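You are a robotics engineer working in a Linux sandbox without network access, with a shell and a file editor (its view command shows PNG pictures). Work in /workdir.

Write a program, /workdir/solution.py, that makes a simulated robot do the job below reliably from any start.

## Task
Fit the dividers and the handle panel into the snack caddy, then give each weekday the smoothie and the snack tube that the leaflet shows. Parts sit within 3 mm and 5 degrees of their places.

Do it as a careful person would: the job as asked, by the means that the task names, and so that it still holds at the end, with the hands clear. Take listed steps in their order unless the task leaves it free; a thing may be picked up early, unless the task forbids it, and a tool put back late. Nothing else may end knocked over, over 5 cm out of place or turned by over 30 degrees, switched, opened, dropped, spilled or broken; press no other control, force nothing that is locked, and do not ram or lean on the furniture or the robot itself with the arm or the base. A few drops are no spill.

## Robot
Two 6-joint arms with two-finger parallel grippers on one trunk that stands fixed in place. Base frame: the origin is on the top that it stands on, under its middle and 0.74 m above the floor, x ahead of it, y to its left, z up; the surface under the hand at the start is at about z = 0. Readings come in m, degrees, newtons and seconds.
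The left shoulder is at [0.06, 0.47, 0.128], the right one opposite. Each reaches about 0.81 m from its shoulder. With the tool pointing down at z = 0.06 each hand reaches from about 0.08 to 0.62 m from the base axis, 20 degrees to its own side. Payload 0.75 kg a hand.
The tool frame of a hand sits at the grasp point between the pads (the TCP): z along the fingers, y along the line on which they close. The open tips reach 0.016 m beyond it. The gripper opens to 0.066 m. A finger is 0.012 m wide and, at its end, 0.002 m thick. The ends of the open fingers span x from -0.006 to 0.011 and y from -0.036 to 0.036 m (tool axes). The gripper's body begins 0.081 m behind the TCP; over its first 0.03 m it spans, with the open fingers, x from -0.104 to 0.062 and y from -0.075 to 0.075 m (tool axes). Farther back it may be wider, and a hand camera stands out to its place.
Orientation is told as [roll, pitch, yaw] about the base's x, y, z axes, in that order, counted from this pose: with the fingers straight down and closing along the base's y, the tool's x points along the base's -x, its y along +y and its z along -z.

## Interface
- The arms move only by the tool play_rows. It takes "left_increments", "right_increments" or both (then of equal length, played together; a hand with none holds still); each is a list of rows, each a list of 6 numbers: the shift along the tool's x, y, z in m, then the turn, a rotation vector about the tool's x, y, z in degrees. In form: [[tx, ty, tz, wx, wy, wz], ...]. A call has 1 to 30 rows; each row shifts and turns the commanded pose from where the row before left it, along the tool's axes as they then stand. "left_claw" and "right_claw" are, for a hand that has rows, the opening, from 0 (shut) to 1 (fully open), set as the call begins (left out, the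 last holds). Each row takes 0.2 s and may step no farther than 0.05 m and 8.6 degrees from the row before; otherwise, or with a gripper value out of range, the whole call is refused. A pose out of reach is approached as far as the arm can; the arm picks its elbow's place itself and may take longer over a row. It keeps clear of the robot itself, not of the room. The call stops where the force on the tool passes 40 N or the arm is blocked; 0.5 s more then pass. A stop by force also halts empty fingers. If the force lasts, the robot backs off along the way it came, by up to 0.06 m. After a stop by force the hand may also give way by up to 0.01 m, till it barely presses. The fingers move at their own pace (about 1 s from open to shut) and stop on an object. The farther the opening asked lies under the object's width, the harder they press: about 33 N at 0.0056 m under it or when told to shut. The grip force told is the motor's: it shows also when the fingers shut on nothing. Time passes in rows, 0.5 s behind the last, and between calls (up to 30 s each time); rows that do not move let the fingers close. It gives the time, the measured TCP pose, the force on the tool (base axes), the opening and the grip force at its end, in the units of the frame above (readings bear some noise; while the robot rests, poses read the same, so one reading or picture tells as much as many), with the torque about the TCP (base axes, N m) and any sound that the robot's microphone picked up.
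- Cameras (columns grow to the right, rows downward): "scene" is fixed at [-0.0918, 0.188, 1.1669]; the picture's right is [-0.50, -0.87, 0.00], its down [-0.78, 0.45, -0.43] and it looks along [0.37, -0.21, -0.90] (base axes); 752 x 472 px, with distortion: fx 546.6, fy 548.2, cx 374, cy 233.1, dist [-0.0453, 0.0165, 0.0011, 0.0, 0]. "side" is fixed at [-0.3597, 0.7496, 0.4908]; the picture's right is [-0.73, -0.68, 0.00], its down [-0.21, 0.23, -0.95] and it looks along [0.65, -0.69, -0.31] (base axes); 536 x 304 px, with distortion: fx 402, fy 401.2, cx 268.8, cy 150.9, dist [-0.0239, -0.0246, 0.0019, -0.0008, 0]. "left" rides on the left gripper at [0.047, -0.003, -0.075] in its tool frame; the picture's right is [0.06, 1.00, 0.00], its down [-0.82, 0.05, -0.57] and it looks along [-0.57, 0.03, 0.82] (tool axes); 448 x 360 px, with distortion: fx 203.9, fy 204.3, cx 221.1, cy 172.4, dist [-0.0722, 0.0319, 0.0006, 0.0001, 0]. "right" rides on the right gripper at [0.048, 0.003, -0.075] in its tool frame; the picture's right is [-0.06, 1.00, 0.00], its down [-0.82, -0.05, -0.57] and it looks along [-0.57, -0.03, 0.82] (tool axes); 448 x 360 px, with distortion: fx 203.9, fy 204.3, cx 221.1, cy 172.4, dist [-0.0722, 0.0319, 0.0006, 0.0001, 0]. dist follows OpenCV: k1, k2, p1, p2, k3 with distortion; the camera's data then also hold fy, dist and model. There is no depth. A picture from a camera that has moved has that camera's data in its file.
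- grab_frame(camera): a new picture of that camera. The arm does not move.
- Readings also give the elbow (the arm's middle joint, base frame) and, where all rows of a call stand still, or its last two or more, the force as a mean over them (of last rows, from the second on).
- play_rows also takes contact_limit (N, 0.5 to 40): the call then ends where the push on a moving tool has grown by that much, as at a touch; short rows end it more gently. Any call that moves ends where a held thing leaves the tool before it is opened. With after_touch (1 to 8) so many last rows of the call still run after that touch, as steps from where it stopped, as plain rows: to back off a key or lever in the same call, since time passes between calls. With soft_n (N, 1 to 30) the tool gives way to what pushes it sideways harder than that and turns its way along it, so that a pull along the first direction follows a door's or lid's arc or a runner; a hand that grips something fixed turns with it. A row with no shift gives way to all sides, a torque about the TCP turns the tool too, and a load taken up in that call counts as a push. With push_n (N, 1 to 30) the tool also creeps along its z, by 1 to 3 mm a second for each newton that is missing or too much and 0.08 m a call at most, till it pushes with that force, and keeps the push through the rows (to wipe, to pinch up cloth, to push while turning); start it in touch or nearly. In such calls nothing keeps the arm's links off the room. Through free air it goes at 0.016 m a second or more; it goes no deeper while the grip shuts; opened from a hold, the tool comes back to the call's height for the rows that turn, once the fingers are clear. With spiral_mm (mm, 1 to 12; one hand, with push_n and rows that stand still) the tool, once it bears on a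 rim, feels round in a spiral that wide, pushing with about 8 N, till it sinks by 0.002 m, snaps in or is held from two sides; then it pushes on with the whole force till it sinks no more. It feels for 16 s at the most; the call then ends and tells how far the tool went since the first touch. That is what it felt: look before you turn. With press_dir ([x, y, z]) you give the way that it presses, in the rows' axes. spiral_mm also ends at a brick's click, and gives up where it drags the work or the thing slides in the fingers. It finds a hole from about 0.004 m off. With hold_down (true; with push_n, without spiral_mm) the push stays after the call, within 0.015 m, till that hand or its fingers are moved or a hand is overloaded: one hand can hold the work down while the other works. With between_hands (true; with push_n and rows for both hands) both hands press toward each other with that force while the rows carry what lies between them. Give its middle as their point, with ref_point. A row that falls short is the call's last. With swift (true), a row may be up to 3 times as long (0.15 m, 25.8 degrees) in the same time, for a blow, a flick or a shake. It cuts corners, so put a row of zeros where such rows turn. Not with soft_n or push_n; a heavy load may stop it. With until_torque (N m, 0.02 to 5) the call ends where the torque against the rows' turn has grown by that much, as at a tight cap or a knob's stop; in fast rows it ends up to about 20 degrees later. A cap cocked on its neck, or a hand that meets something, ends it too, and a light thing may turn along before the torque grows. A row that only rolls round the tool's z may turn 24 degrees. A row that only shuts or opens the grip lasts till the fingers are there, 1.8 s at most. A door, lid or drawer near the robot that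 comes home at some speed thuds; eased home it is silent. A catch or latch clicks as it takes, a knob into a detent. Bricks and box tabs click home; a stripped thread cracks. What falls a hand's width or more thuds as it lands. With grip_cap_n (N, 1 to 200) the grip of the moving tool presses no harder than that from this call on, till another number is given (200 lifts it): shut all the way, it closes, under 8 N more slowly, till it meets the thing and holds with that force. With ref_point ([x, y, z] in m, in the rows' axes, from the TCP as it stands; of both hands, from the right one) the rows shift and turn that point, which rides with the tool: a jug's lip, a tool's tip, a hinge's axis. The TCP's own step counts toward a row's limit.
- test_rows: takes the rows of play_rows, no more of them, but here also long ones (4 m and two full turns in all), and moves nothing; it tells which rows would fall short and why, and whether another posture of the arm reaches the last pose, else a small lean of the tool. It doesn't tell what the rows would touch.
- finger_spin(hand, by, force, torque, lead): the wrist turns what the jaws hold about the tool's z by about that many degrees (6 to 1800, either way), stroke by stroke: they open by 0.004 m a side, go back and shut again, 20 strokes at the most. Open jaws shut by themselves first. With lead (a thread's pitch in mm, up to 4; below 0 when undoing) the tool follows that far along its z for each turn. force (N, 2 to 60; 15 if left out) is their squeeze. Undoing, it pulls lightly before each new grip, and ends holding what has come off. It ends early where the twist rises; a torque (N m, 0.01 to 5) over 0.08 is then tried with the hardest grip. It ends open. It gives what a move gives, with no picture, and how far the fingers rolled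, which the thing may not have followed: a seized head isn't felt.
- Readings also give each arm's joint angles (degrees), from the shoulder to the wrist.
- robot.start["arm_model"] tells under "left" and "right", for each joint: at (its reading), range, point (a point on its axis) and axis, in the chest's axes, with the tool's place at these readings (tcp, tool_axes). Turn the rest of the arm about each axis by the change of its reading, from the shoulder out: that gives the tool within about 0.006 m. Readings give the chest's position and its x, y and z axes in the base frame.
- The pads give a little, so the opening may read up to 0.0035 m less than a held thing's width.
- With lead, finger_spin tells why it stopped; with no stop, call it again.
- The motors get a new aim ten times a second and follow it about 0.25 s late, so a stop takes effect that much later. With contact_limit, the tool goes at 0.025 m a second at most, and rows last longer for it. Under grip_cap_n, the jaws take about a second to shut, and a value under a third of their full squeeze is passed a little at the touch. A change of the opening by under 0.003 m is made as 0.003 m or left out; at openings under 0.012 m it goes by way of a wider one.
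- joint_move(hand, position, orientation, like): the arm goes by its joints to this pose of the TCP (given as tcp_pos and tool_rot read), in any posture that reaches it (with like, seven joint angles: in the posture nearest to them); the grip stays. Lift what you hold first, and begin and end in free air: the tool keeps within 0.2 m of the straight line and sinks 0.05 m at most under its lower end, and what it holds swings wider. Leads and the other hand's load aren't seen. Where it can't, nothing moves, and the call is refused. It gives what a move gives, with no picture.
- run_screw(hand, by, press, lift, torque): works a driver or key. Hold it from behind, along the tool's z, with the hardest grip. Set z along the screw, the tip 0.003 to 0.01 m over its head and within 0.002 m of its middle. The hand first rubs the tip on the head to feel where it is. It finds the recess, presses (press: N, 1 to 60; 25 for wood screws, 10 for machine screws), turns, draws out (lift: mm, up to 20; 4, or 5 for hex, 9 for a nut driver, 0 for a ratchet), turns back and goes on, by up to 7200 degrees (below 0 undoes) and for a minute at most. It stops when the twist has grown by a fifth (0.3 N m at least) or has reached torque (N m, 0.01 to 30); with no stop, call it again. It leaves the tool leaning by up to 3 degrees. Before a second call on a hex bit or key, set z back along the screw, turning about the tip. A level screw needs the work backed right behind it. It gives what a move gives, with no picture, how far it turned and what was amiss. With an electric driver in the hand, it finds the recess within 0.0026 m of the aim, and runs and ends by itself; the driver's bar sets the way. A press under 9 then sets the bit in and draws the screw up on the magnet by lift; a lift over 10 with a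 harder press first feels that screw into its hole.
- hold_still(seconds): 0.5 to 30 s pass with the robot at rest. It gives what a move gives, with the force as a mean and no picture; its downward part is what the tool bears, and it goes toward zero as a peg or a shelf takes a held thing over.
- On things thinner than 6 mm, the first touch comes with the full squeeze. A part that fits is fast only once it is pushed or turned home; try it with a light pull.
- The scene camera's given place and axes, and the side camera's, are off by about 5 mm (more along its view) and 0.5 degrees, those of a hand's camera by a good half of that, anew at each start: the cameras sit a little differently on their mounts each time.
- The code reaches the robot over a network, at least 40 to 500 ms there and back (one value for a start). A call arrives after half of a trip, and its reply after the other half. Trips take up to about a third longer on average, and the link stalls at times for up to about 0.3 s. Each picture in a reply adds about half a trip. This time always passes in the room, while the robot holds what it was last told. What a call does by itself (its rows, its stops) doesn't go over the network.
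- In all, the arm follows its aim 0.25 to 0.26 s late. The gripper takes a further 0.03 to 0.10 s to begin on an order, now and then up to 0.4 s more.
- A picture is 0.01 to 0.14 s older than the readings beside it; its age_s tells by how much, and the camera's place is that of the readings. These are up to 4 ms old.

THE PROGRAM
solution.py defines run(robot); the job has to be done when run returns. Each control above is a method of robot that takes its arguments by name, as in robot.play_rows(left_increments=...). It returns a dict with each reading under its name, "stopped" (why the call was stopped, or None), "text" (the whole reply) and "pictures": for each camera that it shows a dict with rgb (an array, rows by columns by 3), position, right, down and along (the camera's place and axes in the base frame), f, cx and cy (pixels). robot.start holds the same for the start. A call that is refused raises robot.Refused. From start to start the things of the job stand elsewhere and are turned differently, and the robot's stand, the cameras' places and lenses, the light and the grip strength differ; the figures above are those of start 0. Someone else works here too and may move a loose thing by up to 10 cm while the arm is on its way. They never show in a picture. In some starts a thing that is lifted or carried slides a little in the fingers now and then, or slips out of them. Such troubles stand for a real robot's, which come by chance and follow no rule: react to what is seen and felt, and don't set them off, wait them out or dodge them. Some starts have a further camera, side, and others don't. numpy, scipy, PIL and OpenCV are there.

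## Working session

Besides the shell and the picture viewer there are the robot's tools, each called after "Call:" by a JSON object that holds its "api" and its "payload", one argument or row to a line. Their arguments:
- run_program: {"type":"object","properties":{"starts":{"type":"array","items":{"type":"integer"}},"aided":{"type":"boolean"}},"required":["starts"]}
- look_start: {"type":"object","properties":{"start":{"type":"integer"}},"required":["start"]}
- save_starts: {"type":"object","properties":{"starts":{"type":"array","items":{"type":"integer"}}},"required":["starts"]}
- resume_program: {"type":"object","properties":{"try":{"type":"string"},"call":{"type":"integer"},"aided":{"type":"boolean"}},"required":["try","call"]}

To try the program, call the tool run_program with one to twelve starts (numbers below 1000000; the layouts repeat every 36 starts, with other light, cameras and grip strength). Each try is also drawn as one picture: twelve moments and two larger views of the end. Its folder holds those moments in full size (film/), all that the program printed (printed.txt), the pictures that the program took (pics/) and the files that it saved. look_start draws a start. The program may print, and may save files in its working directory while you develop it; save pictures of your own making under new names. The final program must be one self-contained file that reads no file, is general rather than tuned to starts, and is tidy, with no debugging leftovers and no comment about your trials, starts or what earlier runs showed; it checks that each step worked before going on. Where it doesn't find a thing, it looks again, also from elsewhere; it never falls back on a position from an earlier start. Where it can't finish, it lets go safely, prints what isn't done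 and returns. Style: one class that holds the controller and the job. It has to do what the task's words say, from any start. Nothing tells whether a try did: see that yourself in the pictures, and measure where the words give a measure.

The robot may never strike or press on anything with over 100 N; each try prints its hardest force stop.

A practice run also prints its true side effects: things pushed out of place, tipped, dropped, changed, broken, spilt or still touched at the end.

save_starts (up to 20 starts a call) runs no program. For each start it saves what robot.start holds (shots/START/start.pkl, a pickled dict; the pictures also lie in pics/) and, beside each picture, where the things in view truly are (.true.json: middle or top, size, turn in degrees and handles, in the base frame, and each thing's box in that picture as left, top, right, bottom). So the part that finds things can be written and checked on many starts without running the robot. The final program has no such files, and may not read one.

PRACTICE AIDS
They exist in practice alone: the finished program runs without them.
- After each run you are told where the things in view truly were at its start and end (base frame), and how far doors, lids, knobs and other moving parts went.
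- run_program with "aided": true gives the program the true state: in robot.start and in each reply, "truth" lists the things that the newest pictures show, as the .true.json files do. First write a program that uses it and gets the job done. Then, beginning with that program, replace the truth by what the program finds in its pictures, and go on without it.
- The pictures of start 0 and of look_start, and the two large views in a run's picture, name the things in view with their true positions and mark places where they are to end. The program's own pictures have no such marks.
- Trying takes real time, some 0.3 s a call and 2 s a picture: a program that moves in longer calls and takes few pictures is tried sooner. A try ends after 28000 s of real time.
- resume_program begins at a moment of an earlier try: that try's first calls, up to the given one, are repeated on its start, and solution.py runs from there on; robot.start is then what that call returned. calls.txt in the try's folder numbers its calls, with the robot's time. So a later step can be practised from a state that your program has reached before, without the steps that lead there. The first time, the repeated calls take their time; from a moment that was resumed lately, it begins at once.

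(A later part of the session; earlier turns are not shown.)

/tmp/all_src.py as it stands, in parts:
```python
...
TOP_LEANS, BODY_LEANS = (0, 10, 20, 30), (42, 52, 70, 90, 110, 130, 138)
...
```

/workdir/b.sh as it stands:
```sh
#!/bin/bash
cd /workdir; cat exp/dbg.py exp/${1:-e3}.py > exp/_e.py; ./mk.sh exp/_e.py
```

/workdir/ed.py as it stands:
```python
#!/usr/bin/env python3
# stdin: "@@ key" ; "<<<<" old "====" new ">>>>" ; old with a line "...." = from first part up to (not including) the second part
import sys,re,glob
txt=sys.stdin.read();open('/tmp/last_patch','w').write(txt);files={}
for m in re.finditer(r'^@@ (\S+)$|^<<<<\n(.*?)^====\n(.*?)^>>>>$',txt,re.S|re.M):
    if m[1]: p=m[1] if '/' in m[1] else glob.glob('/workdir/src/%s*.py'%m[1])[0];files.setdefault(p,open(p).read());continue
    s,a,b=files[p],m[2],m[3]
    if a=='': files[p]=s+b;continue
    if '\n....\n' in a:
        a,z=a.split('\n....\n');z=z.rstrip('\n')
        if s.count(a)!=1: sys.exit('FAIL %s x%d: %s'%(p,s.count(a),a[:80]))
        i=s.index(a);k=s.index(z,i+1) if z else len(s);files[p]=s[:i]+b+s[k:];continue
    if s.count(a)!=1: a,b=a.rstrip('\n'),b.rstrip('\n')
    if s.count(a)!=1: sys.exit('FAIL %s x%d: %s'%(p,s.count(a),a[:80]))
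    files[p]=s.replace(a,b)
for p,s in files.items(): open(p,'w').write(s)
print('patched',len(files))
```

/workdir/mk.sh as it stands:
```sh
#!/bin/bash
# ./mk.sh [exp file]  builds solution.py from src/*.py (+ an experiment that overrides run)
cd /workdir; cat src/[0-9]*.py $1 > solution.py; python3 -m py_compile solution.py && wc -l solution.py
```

```bash
cd /workdir && cat src/60_parts.py; ls /tmp/job*.pkl | wc -l
```

```text
    # ------------------------------------------------------------ moving the caddy

    def bring_caddy(self, suits):
        """Slides the caddy, if need be, to the place nearest to its own that suits(place, with a margin or not)."""
        shifts = np.array([(x, y, yaw) for x in np.arange(-10, 6) * 0.015 for y in np.arange(-4, 11) * 0.015
                           for yaw in np.arange(-9, 10) * 10.0])
        for _ in range(3):
            places = self.home + shifts[np.argsort(shifted(0, shifts))]
            if suits(self.x[SLOT["caddy"]], False):
                return
            points = np.vstack([self.obstacles("caddy", *self.contents()).points] + [
                apply(self.frame(name), edge_points(FIXTURES[name])) for name in self.found & {"rack", "board"}])
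            points = points[points[:, 2] < RIM]
            if not any(self.way_is_free(place, points) and suits(place, True) and self.slide_caddy(place) for place in places):
                break
        raise RuntimeError("the caddy cannot be brought to a suitable place")

    def contents(self):
        return [thing for thing in self.things() if thing.on == "caddy"]

    def way_is_free(self, goal, points):
        gaps = [(abs(apply(inv(flat_pose(*place)), points)[:, :2]) - (LENGTH, WIDTH)).max(1).min()
                for place in np.linspace(self.x[SLOT["caddy"]], goal, 7)]
        return min(gaps[1:]) > min(gaps[0] - 0.002, 0.008)

    def slide_caddy(self, goal):
        """Pinches a wall and slides the caddy to the goal (x, y, yaw); False if no hand can."""
        stations = [flat_pose(*place) for place in np.linspace(self.x[SLOT["caddy"]], goal, 7)]
        inside, outside = self.obstacles("caddy"), self.obstacles("caddy", *self.contents())
        for grip in wall_grips():
            for hand, arm in self.arms.items():
                way = [reach(arm.chain, T @ grip, 5) for T in (raised(stations[0], 0.05), *stations)]
                if (not self.held(hand) and all(q is not None for q in way) and abs(np.diff(way, axis=0)).max() < 60
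                        and gripper_gap(stations[0] @ grip, 0.028, inside) > 0.003
                        and all(gripper_gap(T @ grip, 0.028, outside) > 0.005 for T in stations)):
                    self.drag(hand, grip, goal)
                    return True
        return False

    def drag(self, hand, grip, goal):
        self.park(OTHER[hand])
        for camera in islice(self.caddy_views(hand, 55), 1):
            self.check("caddy", camera)
        self.travel(hand, raised(self.frame("caddy") @ grip, 0.05), 0.028)
        self.check("caddy", self.snap(hand))
        self.settle(hand, raised(self.frame("caddy") @ grip, 0.035), 0.0015)
        self.move(hand, self.frame("caddy") @ grip)
        if self.grip(hand, 0) < WALL - 0.002:
            raise RuntimeError("the fingers have missed the caddy's wall")
        start = self.x[SLOT["caddy"]]
        count = int(np.linalg.norm((goal - start) / (0.008, 0.008, 3))) + 2
        try:
            self.trace(hand, [flat_pose(*place) @ grip for place in np.linspace(start, goal, count)[1:]])
        finally:
            T = self.frame(hand) @ inv(grip)
            self.doubt("caddy", (0.005, 0.005, 4), (*T[:2, 3], goal[2] + wrap(bearing(T[:, 0]) - goal[2])))
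        self.grip(hand, 0.028)
        self.move(hand, raised(self.frame(hand), 0.05))
        self.check("caddy", self.snap(hand))
        self.park(hand)

    # ------------------------------------------------------------ dividers and panel

    def assemble(self):
        for part in self.parts:
            if part.on in ("base", None):
                self.fetch_fallen(part)
            if part.on == "caddy":
                continue
            self.bring_caddy(self.suits_assembly)
            hand, grip, seat = self.seat_plan(part, self.free_seats(part)[0], self.frame("caddy"), 3)
            if part.on == "rack":
                self.pick_plate(part, hand, grip)
            self.post_observer(OTHER[hand], self.frame("caddy") @ seat, grip)
            self.seat_plate(part, hand, seat)

    def free_seats(self, part):
        """The seats that are left for a part, those far from the right hand's camera first."""
        taken = [other.T[0, 3] for other in self.contents()]
        seats = SEATS[4:] if part.size is PANEL else [seat for seat in SEATS[:4] if all(abs(seat[0, 3] - x) > 0.01 for x in taken)]
        return sorted(seats, key=lambda seat: -np.linalg.norm((self.frame("caddy") @ seat)[:3, 3] - self.arms["right"].chain.shoulder))

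    def pick_poses(self, part, hand, grip):
        """Of the two poses that stand for a plate, as its faces are alike, those in which a hand reaches that grip."""
        turns = (self.place(part), self.place(part) @ flat_pose(0, 0, 180))
        return [T for T in turns if reach(self.arms[hand].chain, T @ grip) is not None]

    def plate_holds(self, part):
        """The hands and grips by which a part is held or may be taken."""
        if part.on in HANDS:
            return [(part.on, part.taken.grip)]
        if part.on == "rack":
            return [("left", grip) for grip in plate_grips(part.size)]
        obstacles = self.obstacles(part)
        return [(hand, grip) for hand, grip in product(HANDS, plate_grips(part.size) + bar_grips())
                if any(gripper_gap(T @ grip, 0.025, obstacles) > -0.001 for T in self.pick_poses(part, hand, grip))]

    def seat_plan(self, part, seat, caddy, room):
        """The best hand and grip for a seat, and the seat turned to suit them; None if no arm has that much room."""
        plans = []
        for (hand, grip), turned in product(self.plate_holds(part), (seat, seat @ flat_pose(0, 0, 180))):
            chain = self.arms[hand].chain
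            least = min(joint_room(chain, solve(chain, raised(caddy @ turned @ grip, height))) for height in (0, RIM + 0.01))
            if least > room:
                plans.append((min(least, 25) - 0.5 * (180 - tilt(grip)) + 20 * (hand == "left"), hand, grip, turned))
        return max(plans, key=lambda plan: plan[0])[1:] if plans else None

    def suits_assembly(self, place, margin):
        """Whether the seats that are left are within reach, with room for the gripper."""
        caddy, tools = flat_pose(*place), []
        for part in [part for part in self.parts if part.on != "caddy"][:1] + self.parts[4:]:
            for seat in self.free_seats(part):
                plan = self.seat_plan(part, seat, caddy, 14 if margin else 4)
                if not plan:
                    return False
                tools.append(caddy @ plan[2] @ plan[1])
        obstacles = self.obstacles("caddy", *self.parts)
        return all(gripper_gap(T, 0.02, obstacles) > (0.008 if margin else 0.002) for T in tools)

    def post_observer(self, hand, seat, grip):
        """Puts a hand's camera where it sees the face of a plate in that seat, away from the other hand with its grip."""
        def drawback(azimuth):
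            behind_other = max(0, np.cos(np.radians(azimuth - normal)) * grip[1, 2])
            return abs(abs(wrap(azimuth - normal, 180)) - 35) + 0.3 * abs(azimuth - ahead) + 100 * behind_other

        target, normal = seat[:3, 3] + (0, 0, 0.06), bearing(seat[:, 1])
        ahead = bearing(target - self.arms[hand].chain.shoulder)
        for elevation in (38, 50):
            for camera in self.lookouts(hand, target, sorted(ahead + np.arange(-60, 61, 10), key=drawback), elevation, 0.3):
                return self.check("caddy", camera)
        raise RuntimeError("there is no room to watch the caddy")

    def pick_plate(self, part, hand, grip):
        def poised(gap):
            tool = self.place(part) @ grip
            return raised(tool, gap) if part.on == "rack" else tool @ pose((0, 0, -gap))

        def look():
            if part.on == "rack":
                self.check("rack", self.snap(hand))
            elif not self.look_at_focus(self.snap(hand)):
                raise RuntimeError(f"the {part.name} is not where it was")

        obstacles, turns = self.obstacles(part), self.pick_poses(part, hand, grip)
        if not turns:
            raise RuntimeError(f"a {part.name} is out of reach")
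        best = max(turns, key=lambda T: gripper_gap(T @ grip, 0.025, obstacles))
        self.attend(part, np.multiply(PANEL_SPREAD, 0.6 * (part.on != "rack")), T=inv(self.frame(part.on)) @ best)
        self.travel(hand, poised(0.05), 0.025)
        look()
        self.settle(hand, poised(0.03), 0.002)
        look()
        self.move(hand, poised(0))
        self.settle(hand, poised(0), 0.0012)
        self.grasp(hand, grip, part.size.thickness if abs(grip[1, 1]) > 0.5 else BAR)

    def fetch_fallen(self, part):
        """Takes the panel up again after it has slipped out, unless it has dropped into its seat."""
        if part.size is not PANEL or not any(self.spot_panel(part, camera) and self.inspect_panel(part) for camera in self.views()):
            raise RuntimeError(f"a {part.name} is lost")
        seat = self.frame("caddy") @ SEATS[4]
        if apart(self.place(part), seat) > 0.005:
            plan = self.seat_plan(part, SEATS[4], self.frame("caddy"), -99)
            if not plan:
                raise RuntimeError("the panel has fallen out of reach")
            self.pick_plate(part, *plan[:2])
            self.park(part.on)
        else:
            self.attend(part, np.zeros(6), "caddy", SEATS[4])
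            self.confirm(part, HANDS[:1], SEATED, 0.003)

    def spot_panel(self, part, camera):
        """Searches a picture for the panel, standing where it belongs or toppled anywhere on the table; notes its pose."""
        pixels = np.dstack(np.meshgrid(*map(np.arange, camera.size))).reshape(-1, 2)
        table = self.outside("table", *TABLE, on_level(camera, pixels, 0.02)).reshape(camera.rgb.shape[:2]) < 0
        shown = table & (depth_map(camera, self.cover(camera, "caddy", *self.parts)) > 2)
        dark = np.float32(shown * np.clip(5 * (self.white[camera.name][0] - camera.channels[..., 0] - 0.75), 0, 1))
        poses = [self.frame("rack") @ RACK_PLACES[4], *(raised(self.frame("caddy") @ SEATS[4], lift) for lift in (0, 0.02, 0.04))]
        poses += fall_guesses(camera, dark, True) + fall_guesses(camera, dark, False)
        cover = self.cover(camera, part)
        fit = max((fit_panel(camera, T, cover) for T in poses), key=lambda fit: fit.merit * fit.score)
        if fit.score < SURE_SCORE or fit.support < 35:
            return False
        self.attend(part, PANEL_SPREAD, "base", fit.T)
        return True

    def inspect_panel(self, part):
        """Whether the nearer hand's camera also sees the fallen panel."""
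        target = apply(self.place(part), PANEL_MIDDLE[:3, 3])
        hand = min(HANDS, key=lambda hand: np.linalg.norm(target - self.arms[hand].chain.shoulder) - 0.1 * (hand == "left"))
        azimuths = bearing(target - self.arms[hand].chain.shoulder) + np.array([0, 30, -30])
        self.park(OTHER[hand])
        seen = any(self.spot_panel(part, camera) for camera in self.lookouts(hand, target, azimuths, 60, 0.27))
        self.park(hand)
        return seen

    def watch(self, hands, turn=3.0):
        """Looks at the caddy and at the held thing, which may have turned by about so much; gives whether that was seen."""
        self.loosen((0.002, 0.0001, 0.002, 0.1, turn, 0.1))
        cameras = [self.snap(hand) for hand in hands]
        self.check("caddy", *cameras)
        return any([self.look_at_focus(camera) for camera in cameras])

    def heights(self, part, seat):
        """How high the two lower corners of a plate are over its seat."""
        corners = [(side * part.size.length, 0, 0) for side in (-1, 1)]
        return apply(inv(self.frame("caddy") @ seat) @ self.place(part), corners)[:, 2]

    def lower_plate(self, part, seat, start, end, rounds, sway):
        """Lowers the held plate over its seat while it circles and twists a little, so that it does not bind."""
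        poses = []
        for share in np.linspace(0, 1, 8 * rounds + 1)[1:]:
            angle, size = 2 * np.pi * rounds * share, sway * min(1, 4 * (1 - share))
            wobble = flat_pose(size * np.cos(angle), size * np.sin(angle), np.degrees(size * np.sin(1.5 * angle) / part.size.length))
            poses.append(self.over(part.on, self.frame("caddy") @ seat @ wobble, start + share * (end - start)))
        self.trace(part.on, poses)

    def seat_plate(self, part, hand, seat):
        hands = (OTHER[hand], hand)
        if self.focus is not part:
            self.attend(part, np.zeros(6))
        self.travel(hand, self.over(hand, self.frame("caddy") @ seat, DEPTH + 0.014))
        for sway in (0.001, 0.0018, 0.0024, 0.003, 0.0024):
            for height in (0.005, 0.004):
                self.watch(hands)
                self.settle(hand, self.over(hand, self.frame("caddy") @ seat, DEPTH + height))
            self.lower_plate(part, seat, DEPTH + 0.001, DEPTH - 0.009, 2, sway)
            if self.watch(hands[:1]) and self.heights(part, seat).max() < DEPTH - 0.0045:
                break
            self.move(hand, raised(self.frame(hand), 0.014), free=False)
        else:
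            raise RuntimeError(f"a {part.name} does not enter its grooves")
        self.move(hand, self.over(hand, self.frame("caddy") @ seat, -0.002), 0.004, free=False)
        for _ in range(3):
            self.watch(hands)
            if self.heights(part, seat).max() < 0.0025:
                break
            self.lower_plate(part, seat, self.heights(part, seat).mean(), -0.004, 2, 0.0012)
        else:
            raise RuntimeError(f"a {part.name} does not go down in its grooves")
        self.release(hand, "caddy", seat, 0.03)
        self.confirm(part, hands, SEATED, 0.003)

    def confirm(self, thing, hands, spread, tolerance):
        """Makes sure that a thing that has been let go sits where it belongs in the caddy."""
        T = thing.T
        for cameras in chained([[self.snap(hand) for hand in hands]], zip(islice(self.caddy_views(hands[0], 62), 3))):
            self.check("caddy", *cameras)
            self.attend(thing, spread)
            seen = any([self.look_at_focus(camera, 0.5) for camera in cameras])
            height = self.place(thing)[2, 3] - T[2, 3]
            self.attend(thing, np.zeros(6), T=T)
            if seen and height < tolerance:
                return
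        self.lose(thing)
        raise RuntimeError(f"a {thing.name} does not sit in its place")
36
```

```bash
cd /workdir && cat exp/dbg.py exp/e3.py; cat lg.sh
```

```text
import pickle, time, traceback, re
np.set_printoptions(precision=2,suppress=True,linewidth=200)
def _overlay(cam,sight,x,s=1.5):
    im=np.clip((cam.rgb[...,::-1]/255.)**0.75*255,0,255).astype(np.uint8)
    im=cv2.resize(im,None,fx=s,fy=s,interpolation=cv2.INTER_CUBIC)
    sample_edges(sight,x);o,st=colour_steps(cam,sight.pixels,sight.normals,sight.polarity,3)
    for p,m in zip(sight.pixels,(st*np.exp(-0.5*(o/0.9)**2)).max(1)):
        cv2.circle(im,tuple((((p+0.5)*s-0.5)*8).astype(int)),6,(0,255,0) if m>0.4 else (0,0,255),-1,cv2.LINE_AA,3)
    return im
def _mm(v): return (np.asarray(v)*1e3).round(1)
class Dbg(CaddyJob):
    n=0;truth=None;calls=0
    def log(self,*a): print('%5.0f'%self.reading['time_s'],*a,flush=True,file=open('log.txt','a'))
    def state(self): return dict(state={k:v for k,v in self.__dict__.items() if k not in('robot','reading','truth')},reading={k:v for k,v in self.reading.items() if k not in('pictures',)})
    def snap(self,name):
        r=self.robot.grab_frame(camera=name);self.truth=r.get('truth')
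        class R:
            def grab_frame(s,camera): return r
        robot,self.robot=self.robot,R()
        c=super().snap(name);self.robot=robot
        self.n+=1;c.n=self.n
        pic=dict(r['pictures'][name]);pic['rgb']=cv2.imencode('.png',pic['rgb'])[1]
        pickle.dump(dict(pic=pic,name=name,truth=self.truth,**self.state()),open('s%03d.pkl'%self.n,'wb'))
        return c
    def observe(self,camera,shape,where,cover=None,needed=GOOD_SCORE):
        before=inv(self.frame(camera.name))@where(self.x)
        global search
        real,got=search,[]
        def spy(*a,**k): got.append(real(*a,**k));return got[-1]
        search=spy
        try: fit=super().observe(camera,shape,where,cover,needed)
        finally: search=real
        after=inv(self.frame(camera.name))@where(self.x)
        d=untwist(inv(before)@after)
        self.log('    obs',camera.n,camera.name[:5],'e%d'%len(shape.edges),'%s %.2f/%d'%('' if fit else 'FAILED',got[0].score,got[0].support),_mm(d[:3]),d[3:].round(1))
        return fit
    def follow(self,hand,way,*a,**k):
        T=forward(self.arms[hand].chain,way[-1]);e=self.joints(hand)-self.arms[hand].q
        try: super().follow(hand,way,*a,**k)
        finally:
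            N=forward(self.arms[hand].chain,self.arms[hand].q+e)
            self.log('    go',hand,len(way),(T[:3,3]*1e3).round(0),'miss',_mm(N[:3,3]-T[:3,3]),untwist(inv(T)@N)[3:].round(1),'F',self.reading[hand+'_wrist_force'],'ADRIFT' if self.arms[hand].adrift else '','o%.1f'%(self.opening(hand)*1e3))
    def grip(self,hand,*a,**k):
        w=super().grip(hand,*a,**k);self.log('    grip',hand,np.round(a,4),'->',w,self.reading[hand+'_grip_force']);return w
    def find(self,name,camera):
        r=super().find(name,camera);self.log('  find',name,camera.n,r,_mm(self.x[SLOT[name]][:2]),self.x[SLOT[name]][2].round(1));return r
    def survey(self,camera):
        old=[(i.on,i.T) for i in self.items];r=super().survey(camera)
        self.log('  survey',camera.n,camera.name[:5],*['%s%s:%s'%(i.name[:3],'/%.0f/'%tilt(i.T) if tilt(i.T)%90>0.1 else '_' if tilt(i.T)>45 else '!' if i.on=='caddy' else '','%.0f'%(apart(i.T,T)*1e3) if on else 'new%s'%(i.T[:2,3]*1e3).round(0)) for i,(on,T) in zip(self.items,old) if any(i is o for o in r)],'unknown',[i.name[:3] for i in self.items if not i.on]);return r
    def heights(self,part,seat):
        h=super().heights(part,seat);d=untwist(inv(self.frame('caddy')@seat)@self.place(part))
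        self.log('  heights',_mm(h),'off',_mm(d[:2]),d[3:].round(1));return h
    def put_back(self,hand): self.log('PUTBACK');print('%.0f put back'%self.reading['time_s']);return super().put_back(hand)
    def watch(self,hands,*a):
        r=super().watch(hands,*a);t=self.focus
        if hasattr(t,'cell'):
            P=inv(self.cell_pose(t))@self.place(t);self.log('  foot',_mm(P[:3,3]),'tilt %.1f'%tilt(P))
        return r
    def confirm(self,*a):
        super().confirm(*a);self.log('  confirmed')
    def strip_contrast(self,*a):
        r=super().strip_contrast(*a);self.log('  strip',a[1],r);return r
    def read_plan(self,camera):
        r=super().read_plan(camera);self.log('  plan',r and [k[:3] for k in r]);return r
    def choose_move(self):
        item,m=super().choose_move()
        self.log('MOVE',*((item.name,m[0].hand,m[0].grip.lean,'gaps',_mm([m[0].gap,m[1].gap]),'cell' if m[2].role=='cell' else (_mm(m[2].T[:2,3]),round(tilt(m[2].T)))) if item else ('none',)));return item,m
    def drag(self,hand,grip,goal):
        self.log('DRAG',hand,_mm((goal-self.home)[:2]),(goal-self.home)[2]);super().drag(hand,grip,goal);self.log('  dragged, off',_mm((self.x[SLOT['caddy']]-goal)[:2]),(self.x[SLOT['caddy']]-goal)[2].round(1))
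    def pick_plate(self,part,hand,grip): self.log('PICK',part.name,hand,round(180-tilt(grip)));return super().pick_plate(part,hand,grip)
    def seat_plate(self,part,hand,seat): self.log('SEAT',_mm(seat[0,3]));return super().seat_plate(part,hand,seat)
    def spot_panel(self,part,camera):
        r=super().spot_panel(part,camera);t=[(t['centre'],t['yaw'],t['tilt']) for t in self.truth or () if 'panel' in t['name']]
        self.log('  panel',camera.n,camera.name[:5],r,*((_mm(apply(part.T,(0,0,.0625))).round(),round(bearing(part.T[:,0])),round(tilt(part.T))) if r else ()),t);return r
    def persist(self,step,tries):
        def logged():
            self.log('STEP',step.__name__,'cpu %.0f'%time.process_time());pickle.dump(self.state(),open('at_%s.pkl'%step.__name__,'wb'))
            try: return step()
            except Exception as e:
                self.log('TROUBLE',repr(e)[:200]);str(e) and print('%.0f'%self.reading['time_s'],re.sub(r'the (\w+) arm has stopped: stopped in|; the commanded.*','',str(e))[:100]);raise
        return super().persist(logged,tries)

def verdict(tr):
    cad=[t for t in tr if 'caddy' in t['name']][0];C=inv(flat_pose(*cad['centre'][:2],cad['yaw']));bad=[];worst=0
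    want={n:[] for n in KINDS}
    for x,a,b in zip((-.1,-.05,0,.05,.1),('strawberry','mango','blueberry','strawberry','mango'),('raisin','pistachio','apricot','cashew','almond')):
        want[a+' smoothie'].append((x,.026,.0565));want[b+' tube'].append((x,-.026,.0475))
    want['divider']=[(x,0,.031) for x in GROOVES];want['handle panel']=[(0,0,.069)];n=0
    for t in tr:
        if t['name'] in want:
            n+=1;p=apply(C,t['centre']);d=min((p-w for w in want[t['name']]),key=np.linalg.norm)
            if np.linalg.norm(d)>(0.003 if t['name'] in('divider','handle panel') else 0.008) or t['tilt']>5: bad.append('%s %d/%d'%(t['name'][:3],np.linalg.norm(d)*1e3,t['tilt']))
            else: worst=max(worst,np.linalg.norm(d))
    return ('OK' if not bad and n==15 else 'BAD %d '%n+'; '.join(bad))+' worst %.1f'%(worst*1e3)
def run(robot):
    j=Dbg(robot)
    try: j.run()
    except Exception: j.log(traceback.format_exc());print(traceback.format_exc()[-600:])
    j.snap('scene');v=verdict(j.truth) if j.truth else ''
    j.log('END cpu %.0f'%time.process_time(),v);print(v)
#!/bin/bash
# lg.sh run from to [all]
awk -v a=$2 -v b=$3 '$1>=a && $1<=b' /workdir/runs/$1/log.txt | if [ -z "$4" ]; then grep -v -E '^ *[0-9]+     (obs [0-9]+ [a-z ]+ e[0-9]+  |go|grip)'; else cat; fi | sed -E 's/ +/ /g; s/\[ /[/g; s/ \]/]/g' | cut -c1-150
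```

```bash
cd /workdir && ./b.sh && (timeout 550 python3 t27.py 0 3 8 14 19 22 > /tmp/a.txt & timeout 550 python3 t27.py 25 27 30 33 35 > /tmp/b.txt; wait; cut -c1-260 /tmp/a.txt /tmp/b.txt)
```

```text
2270 solution.py
0 38s blu-10:22/11 man-10:14/10 str-10:16/10 man0:22/11 apr30:13/16 pis20:22/4 cas10:22/3 alm20:22/9 str-90:22/22>ly(0.42,-0.24) str-52:22/22>up(0.27,-0.33) str0:22/10 rai-52:22/18>up(0.27,-0.33) rai20:22/9
3 18s man0:22/10 str10:22/11 str0:22/15 man0:22/11 apr20:10/13 pis-10:22/3 cas-10:22/3 rai0:22/7 alm10:22/8 blu-52:15/22>up(0.27,-0.33) blu-10:22/10
8 29s man0:22/10 str20:22/4 man30:22/9 apr20:22/13 pis20:13/4 cas10:22/3 rai0:22/14 alm10:22/5 blu0:22/22>up(0.14,-0.08) bluL10:22/9 str-52:22/22>up(0.27,-0.33) str0:22/11
14 27s blu-10:13/11 man0:22/9 str-10:16/10 man0:22/10 apr20:22/13 pis10:18/3 cas10:22/3 rai0:22/12 alm10:22/8 str-90:22/11>ly(0.14,-0.06) str-52:22/22>up(0.27,-0.31) str0:22/10
19 18s man0:21/10 str0:22/10 str20:22/13 man0:22/11 apr20:22/13 pis10:10/3 cas10:22/3 rai10:22/5 alm20:22/9 blu-52:22/22>up(0.27,-0.31) blu-10:22/10
22 71s blu-10:22/11 man-10:21/10 str-10:22/10 pis-10:18/11 cas-10:22/11 alm0:22/11 str-90:22/22>ly(0.32,-0.24) str-52:20/22>up(0.27,-0.33) str10:22/22 man-52:10/22>up(0.27,-0.33) man0:22/15 apr138:6/21>ly(0.33,-0.28) apr-52:22/18>up(0.27,-0.33) apr-10:22/2 rai
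25 26s blu-10:17/11 man10:22/10 str10:22/10 man0:22/10 apr20:13/13 pis0:16/2 cas-10:20/3 rai0:22/14 alm-10:22/8 str-90:22/22>ly(0.32,-0.24) str-52:22/22>up(0.27,-0.31) str0:22/11
27 43s blu10:12/9 man10:22/10 str10:22/10 apr20:22/13 pis-10:14/3 cas-10:22/3 rai0:12/14 alm0:22/11 str-90:22/22>ly(0.42,-0.24) str-52:22/22>up(0.27,-0.31) str0:22/11 man90:22/20>ly(0.15,0.00) manL-52:22/13>up(0.21,0.04) man0:22/10
30 16s blu10:22/9 man10:22/10 str10:22/10 man0:22/10 apr20:15/13 pis-10:22/3 cas-10:22/3 rai-10:22/19 alm10:22/8 str-52:9/22>up(0.27,-0.33) str0:22/11
33 16s blu-10:22/11 man-10:19/10 str-10:22/10 man0:22/22 apr20:22/13 pis-10:22/3 cas10:22/3 rai10:22/13 alm10:22/8 str-52:22/22>up(0.27,-0.33) str20:22/12
35 17s blu0:15/5 man0:22/9 str0:22/9 man0:22/10 apr20:22/13 pis10:22/3 cas10:22/3 rai0:22/12 alm10:22/8 str-52:22/22>up(0.27,-0.33) str0:22/10
```

```bash
cd /workdir && diff old/src_ctx8a/25_items.py src/25_items.py; cat /tmp/last_patch | head -60; grep '^22' /tmp/a.txt | cut -c200-
```

```text
14c14
< TOP_LEANS, BODY_LEANS, LYING_LEANS = (0, 10, 20, 30), (42, 52), (70, 90, 110, 130)
---
> TOP_LEANS, BODY_LEANS = (0, 10, 20, 30), (42, 52, 70, 90, 110, 130, 138)
17,21c17,21
< def item_grips(size, lying, cramped):
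<     """Ways to hold an item: the lean against its axis, the spin about it, the width held and the unspun tool pose.
<     Where a lying item is cramped, the spin may also set the fingers off to one side, so that they roll it clear."""
<     grips = []
<     for lean in sorted({sign * lean for lean in BODY_LEANS + (LYING_LEANS if lying else TOP_LEANS) for sign in (-1, 1)}):
---
> def item_grips(size, angle, cramped):
>     """Ways to hold an item that is tilted by that angle: the lean against its axis, the spin about it, the width held and
>     the unspun tool pose. Where a lying item is cramped, the spin may also set the fingers aside, so that they roll it clear."""
>     grips, lying = [], abs(angle - 90) < 1
>     for lean in sorted({sign * lean for lean in TOP_LEANS + BODY_LEANS for sign in (-1, 1) if abs(lean - angle) < 55}):
23c23
<         T = tool_pose((0, 0, np.interp(abs(lean), (70, 130), (height, 0.025))), 0, lean) @ inv(PADS)
---
>         T = tool_pose((0, 0, np.interp(abs(lean), (70, 130, 138), (height, 0.025, 0.012))), 0, lean) @ inv(PADS)
@@ 25
<<<<
def item_grips(size, lying, cramped):
....
        height, width = size.top
====
def item_grips(size, angle, cramped):
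    """Ways to hold an item that is tilted by that angle: the lean against its axis, the spin about it, the width held and
    the unspun tool pose. Where a lying item is cramped, the spin may also set the fingers aside, so that they roll it clear."""
    grips, lying = [], abs(angle - 90) < 1
    for lean in sorted({sign * lean for lean in TOP_LEANS + BODY_LEANS for sign in (-1, 1) if abs(lean - angle) < 55}):
>>>>
<<<<
TOP_LEANS, BODY_LEANS, LYING_LEANS = (0, 10, 20, 30), (42, 52), (70, 90, 110, 130)
====
TOP_LEANS, BODY_LEANS = (0, 10, 20, 30), (42, 52, 70, 90, 110, 130, 138)
>>>>
<<<<
np.interp(abs(lean), (70, 130), (height, 0.025))
====
np.interp(abs(lean), (70, 130, 138), (height, 0.025, 0.012))
>>>>
@@ 70
<<<<
        lying, cell, holds = tilt(T) > 20, role == "cell", {}
====
        lying, cell, holds = abs(tilt(T) - 90) < 1, role == "cell", {}
>>>>
<<<<
item_grips(item.size, lying, least_gap < 0)
====
item_grips(item.size, tilt(T), least_gap < 0)
>>>>
21>ly(0.33,-0.28) apr-52:22/18>up(0.27,-0.33) apr-10:22/2 rai-52:22/18>up(0.27,-0.33) rai-10:22/5
```

```bash
cd /workdir && ./ed.py <<'E'
@@ 25
<<<<
    for lean in sorted({sign * lean for lean in TOP_LEANS + BODY_LEANS for sign in (-1, 1) if abs(lean - angle) < 55}):
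====
    leans = [lean for lean in TOP_LEANS + BODY_LEANS if -55 < lean - angle < (45 if lying else 55)]
    for lean in sorted({sign * lean for lean in leans for sign in (-1, 1)}):
>>>>
E
awk 'length>125 {print FILENAME":"FNR": "length}' src/*.py | wc -l; awk 'length>120 {print FILENAME":"FNR": "length}' src/*.py | wc -l; awk 'length>130 {print FILENAME":"FNR": "length}' src/*.py; ls runs | tail -8; ls runs/025_start69 | grep -v '^s[0-9]' | head -20
```

```text
patched 1
31
61
src/20_models.py:183: 134
src/25_items.py:27: 135
src/35_panel.py:30: 137
src/50_robot.py:451: 131
src/60_parts.py:81: 131
src/60_parts.py:82: 135
src/60_parts.py:160: 132
src/60_parts.py:215: 133
src/70_filling.py:155: 133
src/80_job.py:12: 136
src/80_job.py:26: 138
024_start66
024_start67
024_start69
025_start61
025_start64
025_start66
025_start67
025_start69
at_assemble.pkl
at_fill.pkl
at_find_front.pkl
at_find_snacks.pkl
at_get_ready.pkl
at_read_leaflet.pkl
at_return_caddy.pkl
calls.txt
film
film.png
log.txt
pics
printed.txt
solution.py
```

```bash
cd /workdir && cat src/10_vision.py
```

```text
# ---------------------------------------------------------------- cameras

CELL = 0.0025


def make_camera(picture):
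    """A picture with its lens and its pose T (x right, y down, z along the view).
    Its channels are brightness, red against green and green against blue, all logarithmic."""
    u, _, vt = np.linalg.svd(np.array([picture["right"], picture["down"], picture["along"]]).T)
    rgb = np.ascontiguousarray(picture["rgb"])
    log = np.log(rgb.astype(np.float32) + 14)
    tint = np.dstack([log[..., 0] - log[..., 1], log[..., 1] - log[..., 2]])
    return Record(rgb=rgb, size=np.array(rgb.shape[1::-1]), T=pose(picture["position"], u @ vt), maps={},
                  K=np.array([[picture["f"], 0, picture["cx"]], [0, picture.get("fy", picture["f"]), picture["cy"]],
                              [0, 0, 1.0]]), dist=np.array(picture.get("dist", np.zeros(5)), float),
                  channels=np.dstack([cv2.GaussianBlur(log.mean(2), (0, 0), 0.5),
                                      1.2 * cv2.GaussianBlur(tint, (0, 0), 0.9)]))


def to_pixels(camera, local):
    """Pixels of points in the camera's axes; points far outside the view stay outside it."""
    z = np.maximum(local[..., 2], 1e-4)
    x, y = local[..., 0] / z, local[..., 1] / z
    r2 = np.minimum(x * x + y * y, 3.0)
    k1, k2, p1, p2, k3 = camera.dist
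    gain = 1 + r2 * (k1 + r2 * (k2 + r2 * k3))
    xc, yc = np.clip(x, -2, 2), np.clip(y, -2, 2)
    u = x * gain + 2 * p1 * xc * yc + p2 * (r2 + 2 * xc * xc)
    v = y * gain + p1 * (r2 + 2 * yc * yc) + 2 * p2 * xc * yc
    return np.stack([camera.K[0, 0] * u + camera.K[0, 2], camera.K[1, 1] * v + camera.K[1, 2]], -1)


def project(camera, points):
    return to_pixels(camera, apply(inv(camera.T), points))


def in_picture(camera, pixels, border=3):
    return (pixels > border).all(-1) & (pixels < camera.size - 1 - border).all(-1)


def sight_lines(camera, pixels):
    """The rays through the pixels, in the camera's axes and a metre deep."""
    flat = cv2.undistortPoints(np.asarray(pixels, float).reshape(-1, 1, 2), camera.K, camera.dist)[:, 0]
    return np.c_[flat, np.ones(len(flat))]


def on_level(camera, pixels, z):
    """Where the rays through the pixels meet the height z."""
    rays = sight_lines(camera, pixels) @ camera.T[:3, :3].T
    return camera.T[:3, 3] + rays * ((z - camera.T[2, 3]) / rays[:, 2:])


def depth_map(camera, cover):
    """For each pixel, how deep in the picture the cover begins."""
    pixels = np.dstack(np.meshgrid(*(np.arange(1.5, count, 4) for count in camera.size)))
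    depths = 3 * clear_share(cover, np.zeros(3), 3 * sight_lines(camera, pixels)).reshape(pixels.shape[:2])
    return cv2.resize(np.float32(depths), camera.rgb.shape[1::-1], interpolation=cv2.INTER_NEAREST)


def top_view(camera, level, cover=None):
    """A grid of places at the height level, the picture's channels there, and which of them it shows."""
    grid = np.dstack([*np.meshgrid(np.arange(-0.25, 0.85, CELL), np.arange(-0.8, 0.8, CELL), indexing="ij")])
    grid = np.dstack([grid, np.full(grid.shape[:2], level)])
    local = apply(inv(camera.T), grid)
    pixels = to_pixels(camera, local)
    shown = in_picture(camera, pixels) & (local[..., 2] > 0.02)
    if cover:
        coarse = local[2::4, 2::4]
        covered = hidden(cover, np.zeros(3), coarse.reshape(-1, 3)).reshape(coarse.shape[:2])
        shown &= cv2.resize(covered.astype(np.uint8), shown.shape[::-1]) == 0
    return grid, pick(camera.channels, pixels), shown


def pick(image, pixels):
    """The image's values at a grid of pixels."""
    return cv2.remap(image, pixels.astype(np.float32), None, cv2.INTER_LINEAR, borderMode=cv2.BORDER_REPLICATE)


# ---------------------------------------------------------------- shapes
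# A shape has edges to look for (ends, the way to the darker side if known, weight)
# and convex solids (sets of planes) that hide what lies behind them.

def new_shape():
    return Record(edges=np.zeros((0, 10)), solids=[], points=None)


def add_edge(shape, a, b, darker=(0, 0, 0), weight=1.0):
    shape.edges = np.vstack([shape.edges, np.r_[a, b, darker, weight]])


def add_solid(shape, corners, margin=-0.0002):
    planes = np.unique(np.round(ConvexHull(corners).equations, 7), axis=0)
    planes[:, 3] -= margin
    shape.solids.append(planes)


def add_block(shape, xs, ys, zs, margin=-0.0002):
    add_solid(shape, [(x, y, z) for x in xs for y in ys for z in zs], margin)


def add_shape(shape, other, T, edges=True):
    if edges:
        e = other.edges
        moved = np.c_[apply(T, e[:, :3]), apply(T, e[:, 3:6]), e[:, 6:9] @ T[:3, :3].T, e[:, 9]]
        shape.edges = np.vstack([shape.edges, moved])
    back = inv(T)
    shape.solids += [planes @ back for planes in other.solids]
    return shape


def ring(radius, z, count=16):
    angles = np.linspace(0, 2 * np.pi, count, endpoint=False)
    return np.c_[radius * np.cos(angles), radius * np.sin(angles), np.full(count, z)]


def edge_points(shape):
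    if shape.points is None:
        points = np.vstack([np.linspace(e[:3], e[3:6], int(np.linalg.norm(e[3:6] - e[:3]) / 0.006) + 2) for e in shape.edges])
        shape.points = points[np.unique(np.round(points / 0.002), axis=0, return_index=True)[1]]
    return shape.points


def clear_share(shape, eye, points):
    """How much of the way from the eye to each point lies before the first of the shape's solids."""
    shares = np.ones(len(points))
    for planes in shape.solids:
        slope = planes[:, :3] @ (points - eye).T
        slope[slope == 0] = 1e-12
        t = -(planes[:, :3] @ eye + planes[:, 3])[:, None] / slope
        entry = np.where(slope < 0, t, 0).max(0)
        shares = np.where(entry < np.minimum(np.where(slope > 0, t, 1).min(0), shares), entry, shares)
    return shares


def hidden(shape, eye, points):
    return clear_share(shape, eye, points) < 1


# ---------------------------------------------------------------- edge fitting

DIRECTIONS = 8
FAIR_STEP = 0.035


def colour_steps(camera, pixels, normals, polarity, reach):
    """Offsets along the normals of the five strongest colour steps, and their strengths from 0 to 1."""
    if not len(pixels):
        return np.zeros((0, 5)), np.zeros((0, 5))
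    s = np.arange(-reach - 1.5, reach + 1.6, 0.5)
    along = normals[:, ::-1] * [1, -1]
    profile = sum(pick(camera.channels, (pixels + shift * along)[:, None] + s[:, None] * normals[:, None])
                  for shift in (-1.5, -0.5, 0.5, 1.5)) / 4
    slope = (profile[:, 4:] + profile[:, 3:-1] - profile[:, 1:-3] - profile[:, :-4]) / 3
    size = np.linalg.norm(slope, axis=2)
    left, mid, right = size[:, :-2], size[:, 1:-1], size[:, 2:]
    offsets = s[3:-3] + 0.25 * (right - left) / np.maximum(2 * mid - left - right, 1e-6)
    strength = mid ** 2 / (mid ** 2 + FAIR_STEP ** 2) * ((mid >= left) & (mid > right))
    strength *= np.where(slope[:, 1:-1, 0] * polarity[:, None] > 0.3 * mid, 0.1, 1.0)
    best = np.argsort(-strength, axis=1)[:, :5]
    return np.take_along_axis(offsets, best, 1), np.take_along_axis(strength, best, 1)


def edge_field(channels):
    """Strength and direction of the colour steps in an image."""
    gx, gy = (cv2.Sobel(channels, -1, *order, scale=1 / 8) for order in ((1, 0), (0, 1)))
    xx, xy, yy = (cv2.GaussianBlur((a * b).sum(2), (0, 0), 0.8) for a, b in ((gx, gx), (gx, gy), (gy, gy)))
    power = np.hypot(2 * xy, xx - yy)
    return power / (power + 1.5 * FAIR_STEP ** 2), 0.5 * np.arctan2(2 * xy, xx - yy)


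def edge_nearness(field, angle, blur):
    """How much more edge with its normal at that angle lies near each pixel than round about."""
    aligned = np.cos(field[1] - np.float32(angle))
    for _ in range(4):
        aligned *= aligned
    aligned *= field[0]
    return cv2.GaussianBlur(aligned, (0, 0), blur) - 0.5 * cv2.GaussianBlur(aligned, (0, 0), 3 * blur)


def nearness_maps(camera, blur):
    if blur not in camera.maps:
        field = camera.maps.get("field") or camera.maps.setdefault("field", edge_field(camera.channels))
        camera.maps[blur] = np.array([np.pad(edge_nearness(field, k * np.pi / DIRECTIONS, blur)[1:-1, 1:-1], 1)
                                      for k in range(DIRECTIONS)])
    return camera.maps[blur]


def make_sight(camera, shape, place, cover=None):
    """One shape in one picture. place(x) is its pose in the camera's axes for the unknowns x;
    cover holds what else may hide it, in the camera's axes."""
    return Record(camera=camera, shape=shape, place=place, cover=cover)


def sample_edges(sight, x, spacing=4.0):
    """Spreads points over the edges that the camera sees; edges that fall on one line share its weight."""
    camera, T, edges = sight.camera, sight.place(x), sight.shape.edges
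    ends = np.clip(to_pixels(camera, apply(T, edges[:, :6].reshape(-1, 2, 3))), -600, 1200)
    counts = np.clip(np.linalg.norm(ends[:, 0] - ends[:, 1], axis=1) / spacing + 0.6, 0, 120).astype(int)
    index = np.repeat(np.arange(len(edges)), counts)
    share = (np.arange(len(index)) - np.repeat(np.cumsum(counts) - counts, counts) + 0.5) / counts[index]
    e = edges[index]
    points = e[:, :3] + share[:, None] * (e[:, 3:6] - e[:, :3])
    local = apply(T, points)
    pixels = to_pixels(camera, local)
    keep = (local[:, 2] > 0.02) & in_picture(camera, pixels)
    if sight.cover:
        keep[keep] = ~hidden(sight.cover, np.zeros(3), local[keep])
    keep[keep] = ~hidden(sight.shape, inv(T)[:3, 3], points[keep])
    sight.points, sight.pixels, e = points[keep], pixels[keep], e[keep]
    along = to_pixels(camera, apply(T, sight.points + 1e-3 * (e[:, 3:6] - e[:, :3]))) - sight.pixels
    sight.normals = along[:, ::-1] * [-1, 1] / np.maximum(np.linalg.norm(along, axis=1), 1e-9)[:, None]
    darker = to_pixels(camera, apply(T, sight.points + 1e-4 * e[:, 6:9])) - sight.pixels
    sight.polarity = np.sign((darker * sight.normals).sum(1)) * e[:, 6:9].any(1)
    sight.weights = e[:, 9] / KDTree(sight.pixels).query_ball_point(sight.pixels, 0.45 * spacing, return_length=True)


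def point_shifts(sights, x):
    return np.vstack([to_pixels(s.camera, apply(s.place(x), s.points)) - s.pixels for s in sights])


def refine(sights, spread, x=None, stages=((3.0, 2.0, 1.4), (1.4, 1.0, 0.8, 0.8))):
    """Moves the unknowns x, which scatter by spread round zero, till the shapes lie on the pictures' edges.
    Gives x, its covariance, the matched share of the edges (score) and their amount (support)."""
    spread = np.array(spread, float)
    x = np.zeros(len(spread)) if x is None else x
    for widths in stages:
        for s in sights:
            sample_edges(s, x)
        steps = [colour_steps(s.camera, s.pixels, s.normals, s.polarity, np.ceil(2.5 * widths[0])) for s in sights]
        offsets, strengths = (np.vstack(column) for column in zip(*steps))
        normals, weights = np.vstack([s.normals for s in sights]), np.concatenate([s.weights for s in sights])
        slopes = np.einsum("nak,na->nk", jacobian(lambda v: point_shifts(sights, v), x, spread), normals)
        for width in widths:
            across = (point_shifts(sights, x) * normals).sum(1)
            z, step = x / spread, np.zeros(len(x))
            for _ in range(4):
                miss = offsets - (across + slopes @ step)[:, None]
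                like = strengths * np.exp(-0.5 * (miss / width) ** 2)
                match = like.max(1)
                like *= (weights / (like.sum(1) + 0.25))[:, None] / width ** 2
                info = (slopes.T * like.sum(1)) @ slopes + np.eye(len(x))
                step += np.linalg.solve(info, slopes.T @ (like * miss).sum(1) - z - step)
            x = x + step * spread
    support = float(match @ weights)
    score = support / max(weights.sum(), 1e-9)
    return Record(x=x, cov=np.linalg.inv(info) * np.outer(spread, spread), score=score, support=support,
                  merit=support * score - ((x / spread) ** 2).sum())


def guesses(sights, spread, count):
    """The most promising, mutually different values of the unknowns within about two spreads."""
    rng, size = np.random.default_rng(0), len(spread)
    parts = []
    for s in sights:
        sample_edges(s, np.zeros(size), spacing=7.0)
        angles = np.arctan2(s.normals[:, 1], s.normals[:, 0])
        slopes = jacobian(lambda v: point_shifts([s], v), np.zeros(size), spread).astype(np.float32)
        parts.append((s, np.round(angles / np.pi * DIRECTIONS).astype(int) % DIRECTIONS, slopes))
    stacked = np.vstack([slopes.reshape(-1, size) for _, _, slopes in parts])
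    if not len(stacked):
        return [np.zeros(size)]
    metric = 2 * stacked.T @ stacked / len(stacked)

    def value(z, blur):
        total = -0.075 * (z ** 2).sum(1)
        for s, directions, slopes in parts:
            u, v = (np.clip(s.pixels[:, k].astype(np.float32) + 0.5 + z @ slopes[:, k].T, 0, s.camera.size[k] - 1)
                    .astype(np.int32) for k in (0, 1))
            total = total + nearness_maps(s.camera, blur)[directions, v, u] @ s.weights * blur
        return total

    def distinct(z, values, number, apart):
        chosen, order = [], np.argsort(-values)[:1500]
        while len(order) and len(chosen) < number:
            chosen.append(order[0])
            d = z[order] - z[order[0]]
            order = order[((d @ metric) * d).sum(1) > apart ** 2]
        return z[chosen]

    z = rng.normal(size=(int(np.clip(25 * np.trace(metric), 600, 8000)), size)).astype(np.float32)
    z = distinct(z, value(z, 3.0), 20, 5.0)
    for blur, reach in ((3.0, 3.5), (3.0, 2.5), (1.4, 2.0), (1.4, 1.5), (1.4, 1.0)):
        root = np.linalg.cholesky(np.linalg.inv(metric * size / reach ** 2 / 1.5 + 3 * np.eye(size)))
        tries = (z[:, None] + rng.normal(size=(len(z), 50, size)) @ root.T).astype(np.float32)
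        tries[:, 0] = z
        values = value(tries.reshape(-1, size), blur).reshape(len(z), -1)
        z = tries[np.arange(len(z)), values.argmax(1)]
    return list(distinct(z, values.max(1), count, 3.0) * spread)


def search(sights, spread, count=3):
    """Like refine, but the shapes may lie far from where they are expected."""
    spread = np.array(spread, float)
    fits = [refine(sights, spread, x, ((2.0, 1.4), (1.2, 0.9))) for x in (None, *guesses(sights, spread, count))]
    return refine(sights, spread, max(fits, key=lambda fit: fit.merit).x, ((1.2, 0.9, 0.8),))


def likely_places(camera, shape, level, cover, room, turns=360, count=8):
    """Places (x, y, yaw) at which a picture has a shape's square-set edges of the height level,
    anywhere that room(points) is above zero."""
    grid, channels, shown = top_view(camera, level, cover)
    shown &= room(grid.reshape(-1, 3)).reshape(shown.shape) > 0
    power, angle = edge_field(channels)
    lines = [e for e in shape.edges if max(abs(e[2] - level), abs(e[5] - level)) < 0.002]
    rim, peaks, places = 76, [], []
    for yaw in np.arange(0, 90, 3.0):
        maps = [edge_nearness((power * shown, angle), np.radians(90 * k - yaw), 1.4) for k in (0, 1)]
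        for quarter in range(turns // 90):
            R, total = rot("z", yaw + 90 * quarter), np.zeros(np.subtract(shown.shape, 2 * rim), np.float32)
            for e in lines:
                run = e[3:6] - e[:3]
                steps, nearness = int(np.linalg.norm(run) / 0.012), maps[(quarter + (abs(run[1]) > abs(run[0]))) % 2]
                for k in range(steps):
                    i, j = np.round((R @ (e[:3] + run * (k + 0.5) / steps))[:2] / CELL).astype(int) + rim
                    total += nearness[i:i + total.shape[0], j:j + total.shape[1]]
            for _ in range(2):
                i, j = np.unravel_index(total.argmax(), total.shape)
                peaks.append((total[i, j], *grid[i + rim, j + rim, :2], yaw + 90 * quarter))
                cv2.circle(total, (int(j), int(i)), 8, -1.0, -1)
    for _, x, y, yaw in sorted(peaks, reverse=True):
        if all(np.hypot(x - a, y - b) > 0.012 or abs(wrap(yaw - c, turns)) > 8 for a, b, c in places):
            places.append((x, y, yaw))
    return places[:count]


def fit_place(camera, shape, place, spread, cover):
    """Fits a shape that stands on the table near the place (x, y, yaw)."""
    sight = make_sight(camera, shape, lambda v: inv(camera.T) @ flat_pose(*v[:3] + place, v[3]), cover)
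    fit = search([sight], (*spread, 0.006), 2)
    fit.place = fit.x[:3] + place
    return fit
```

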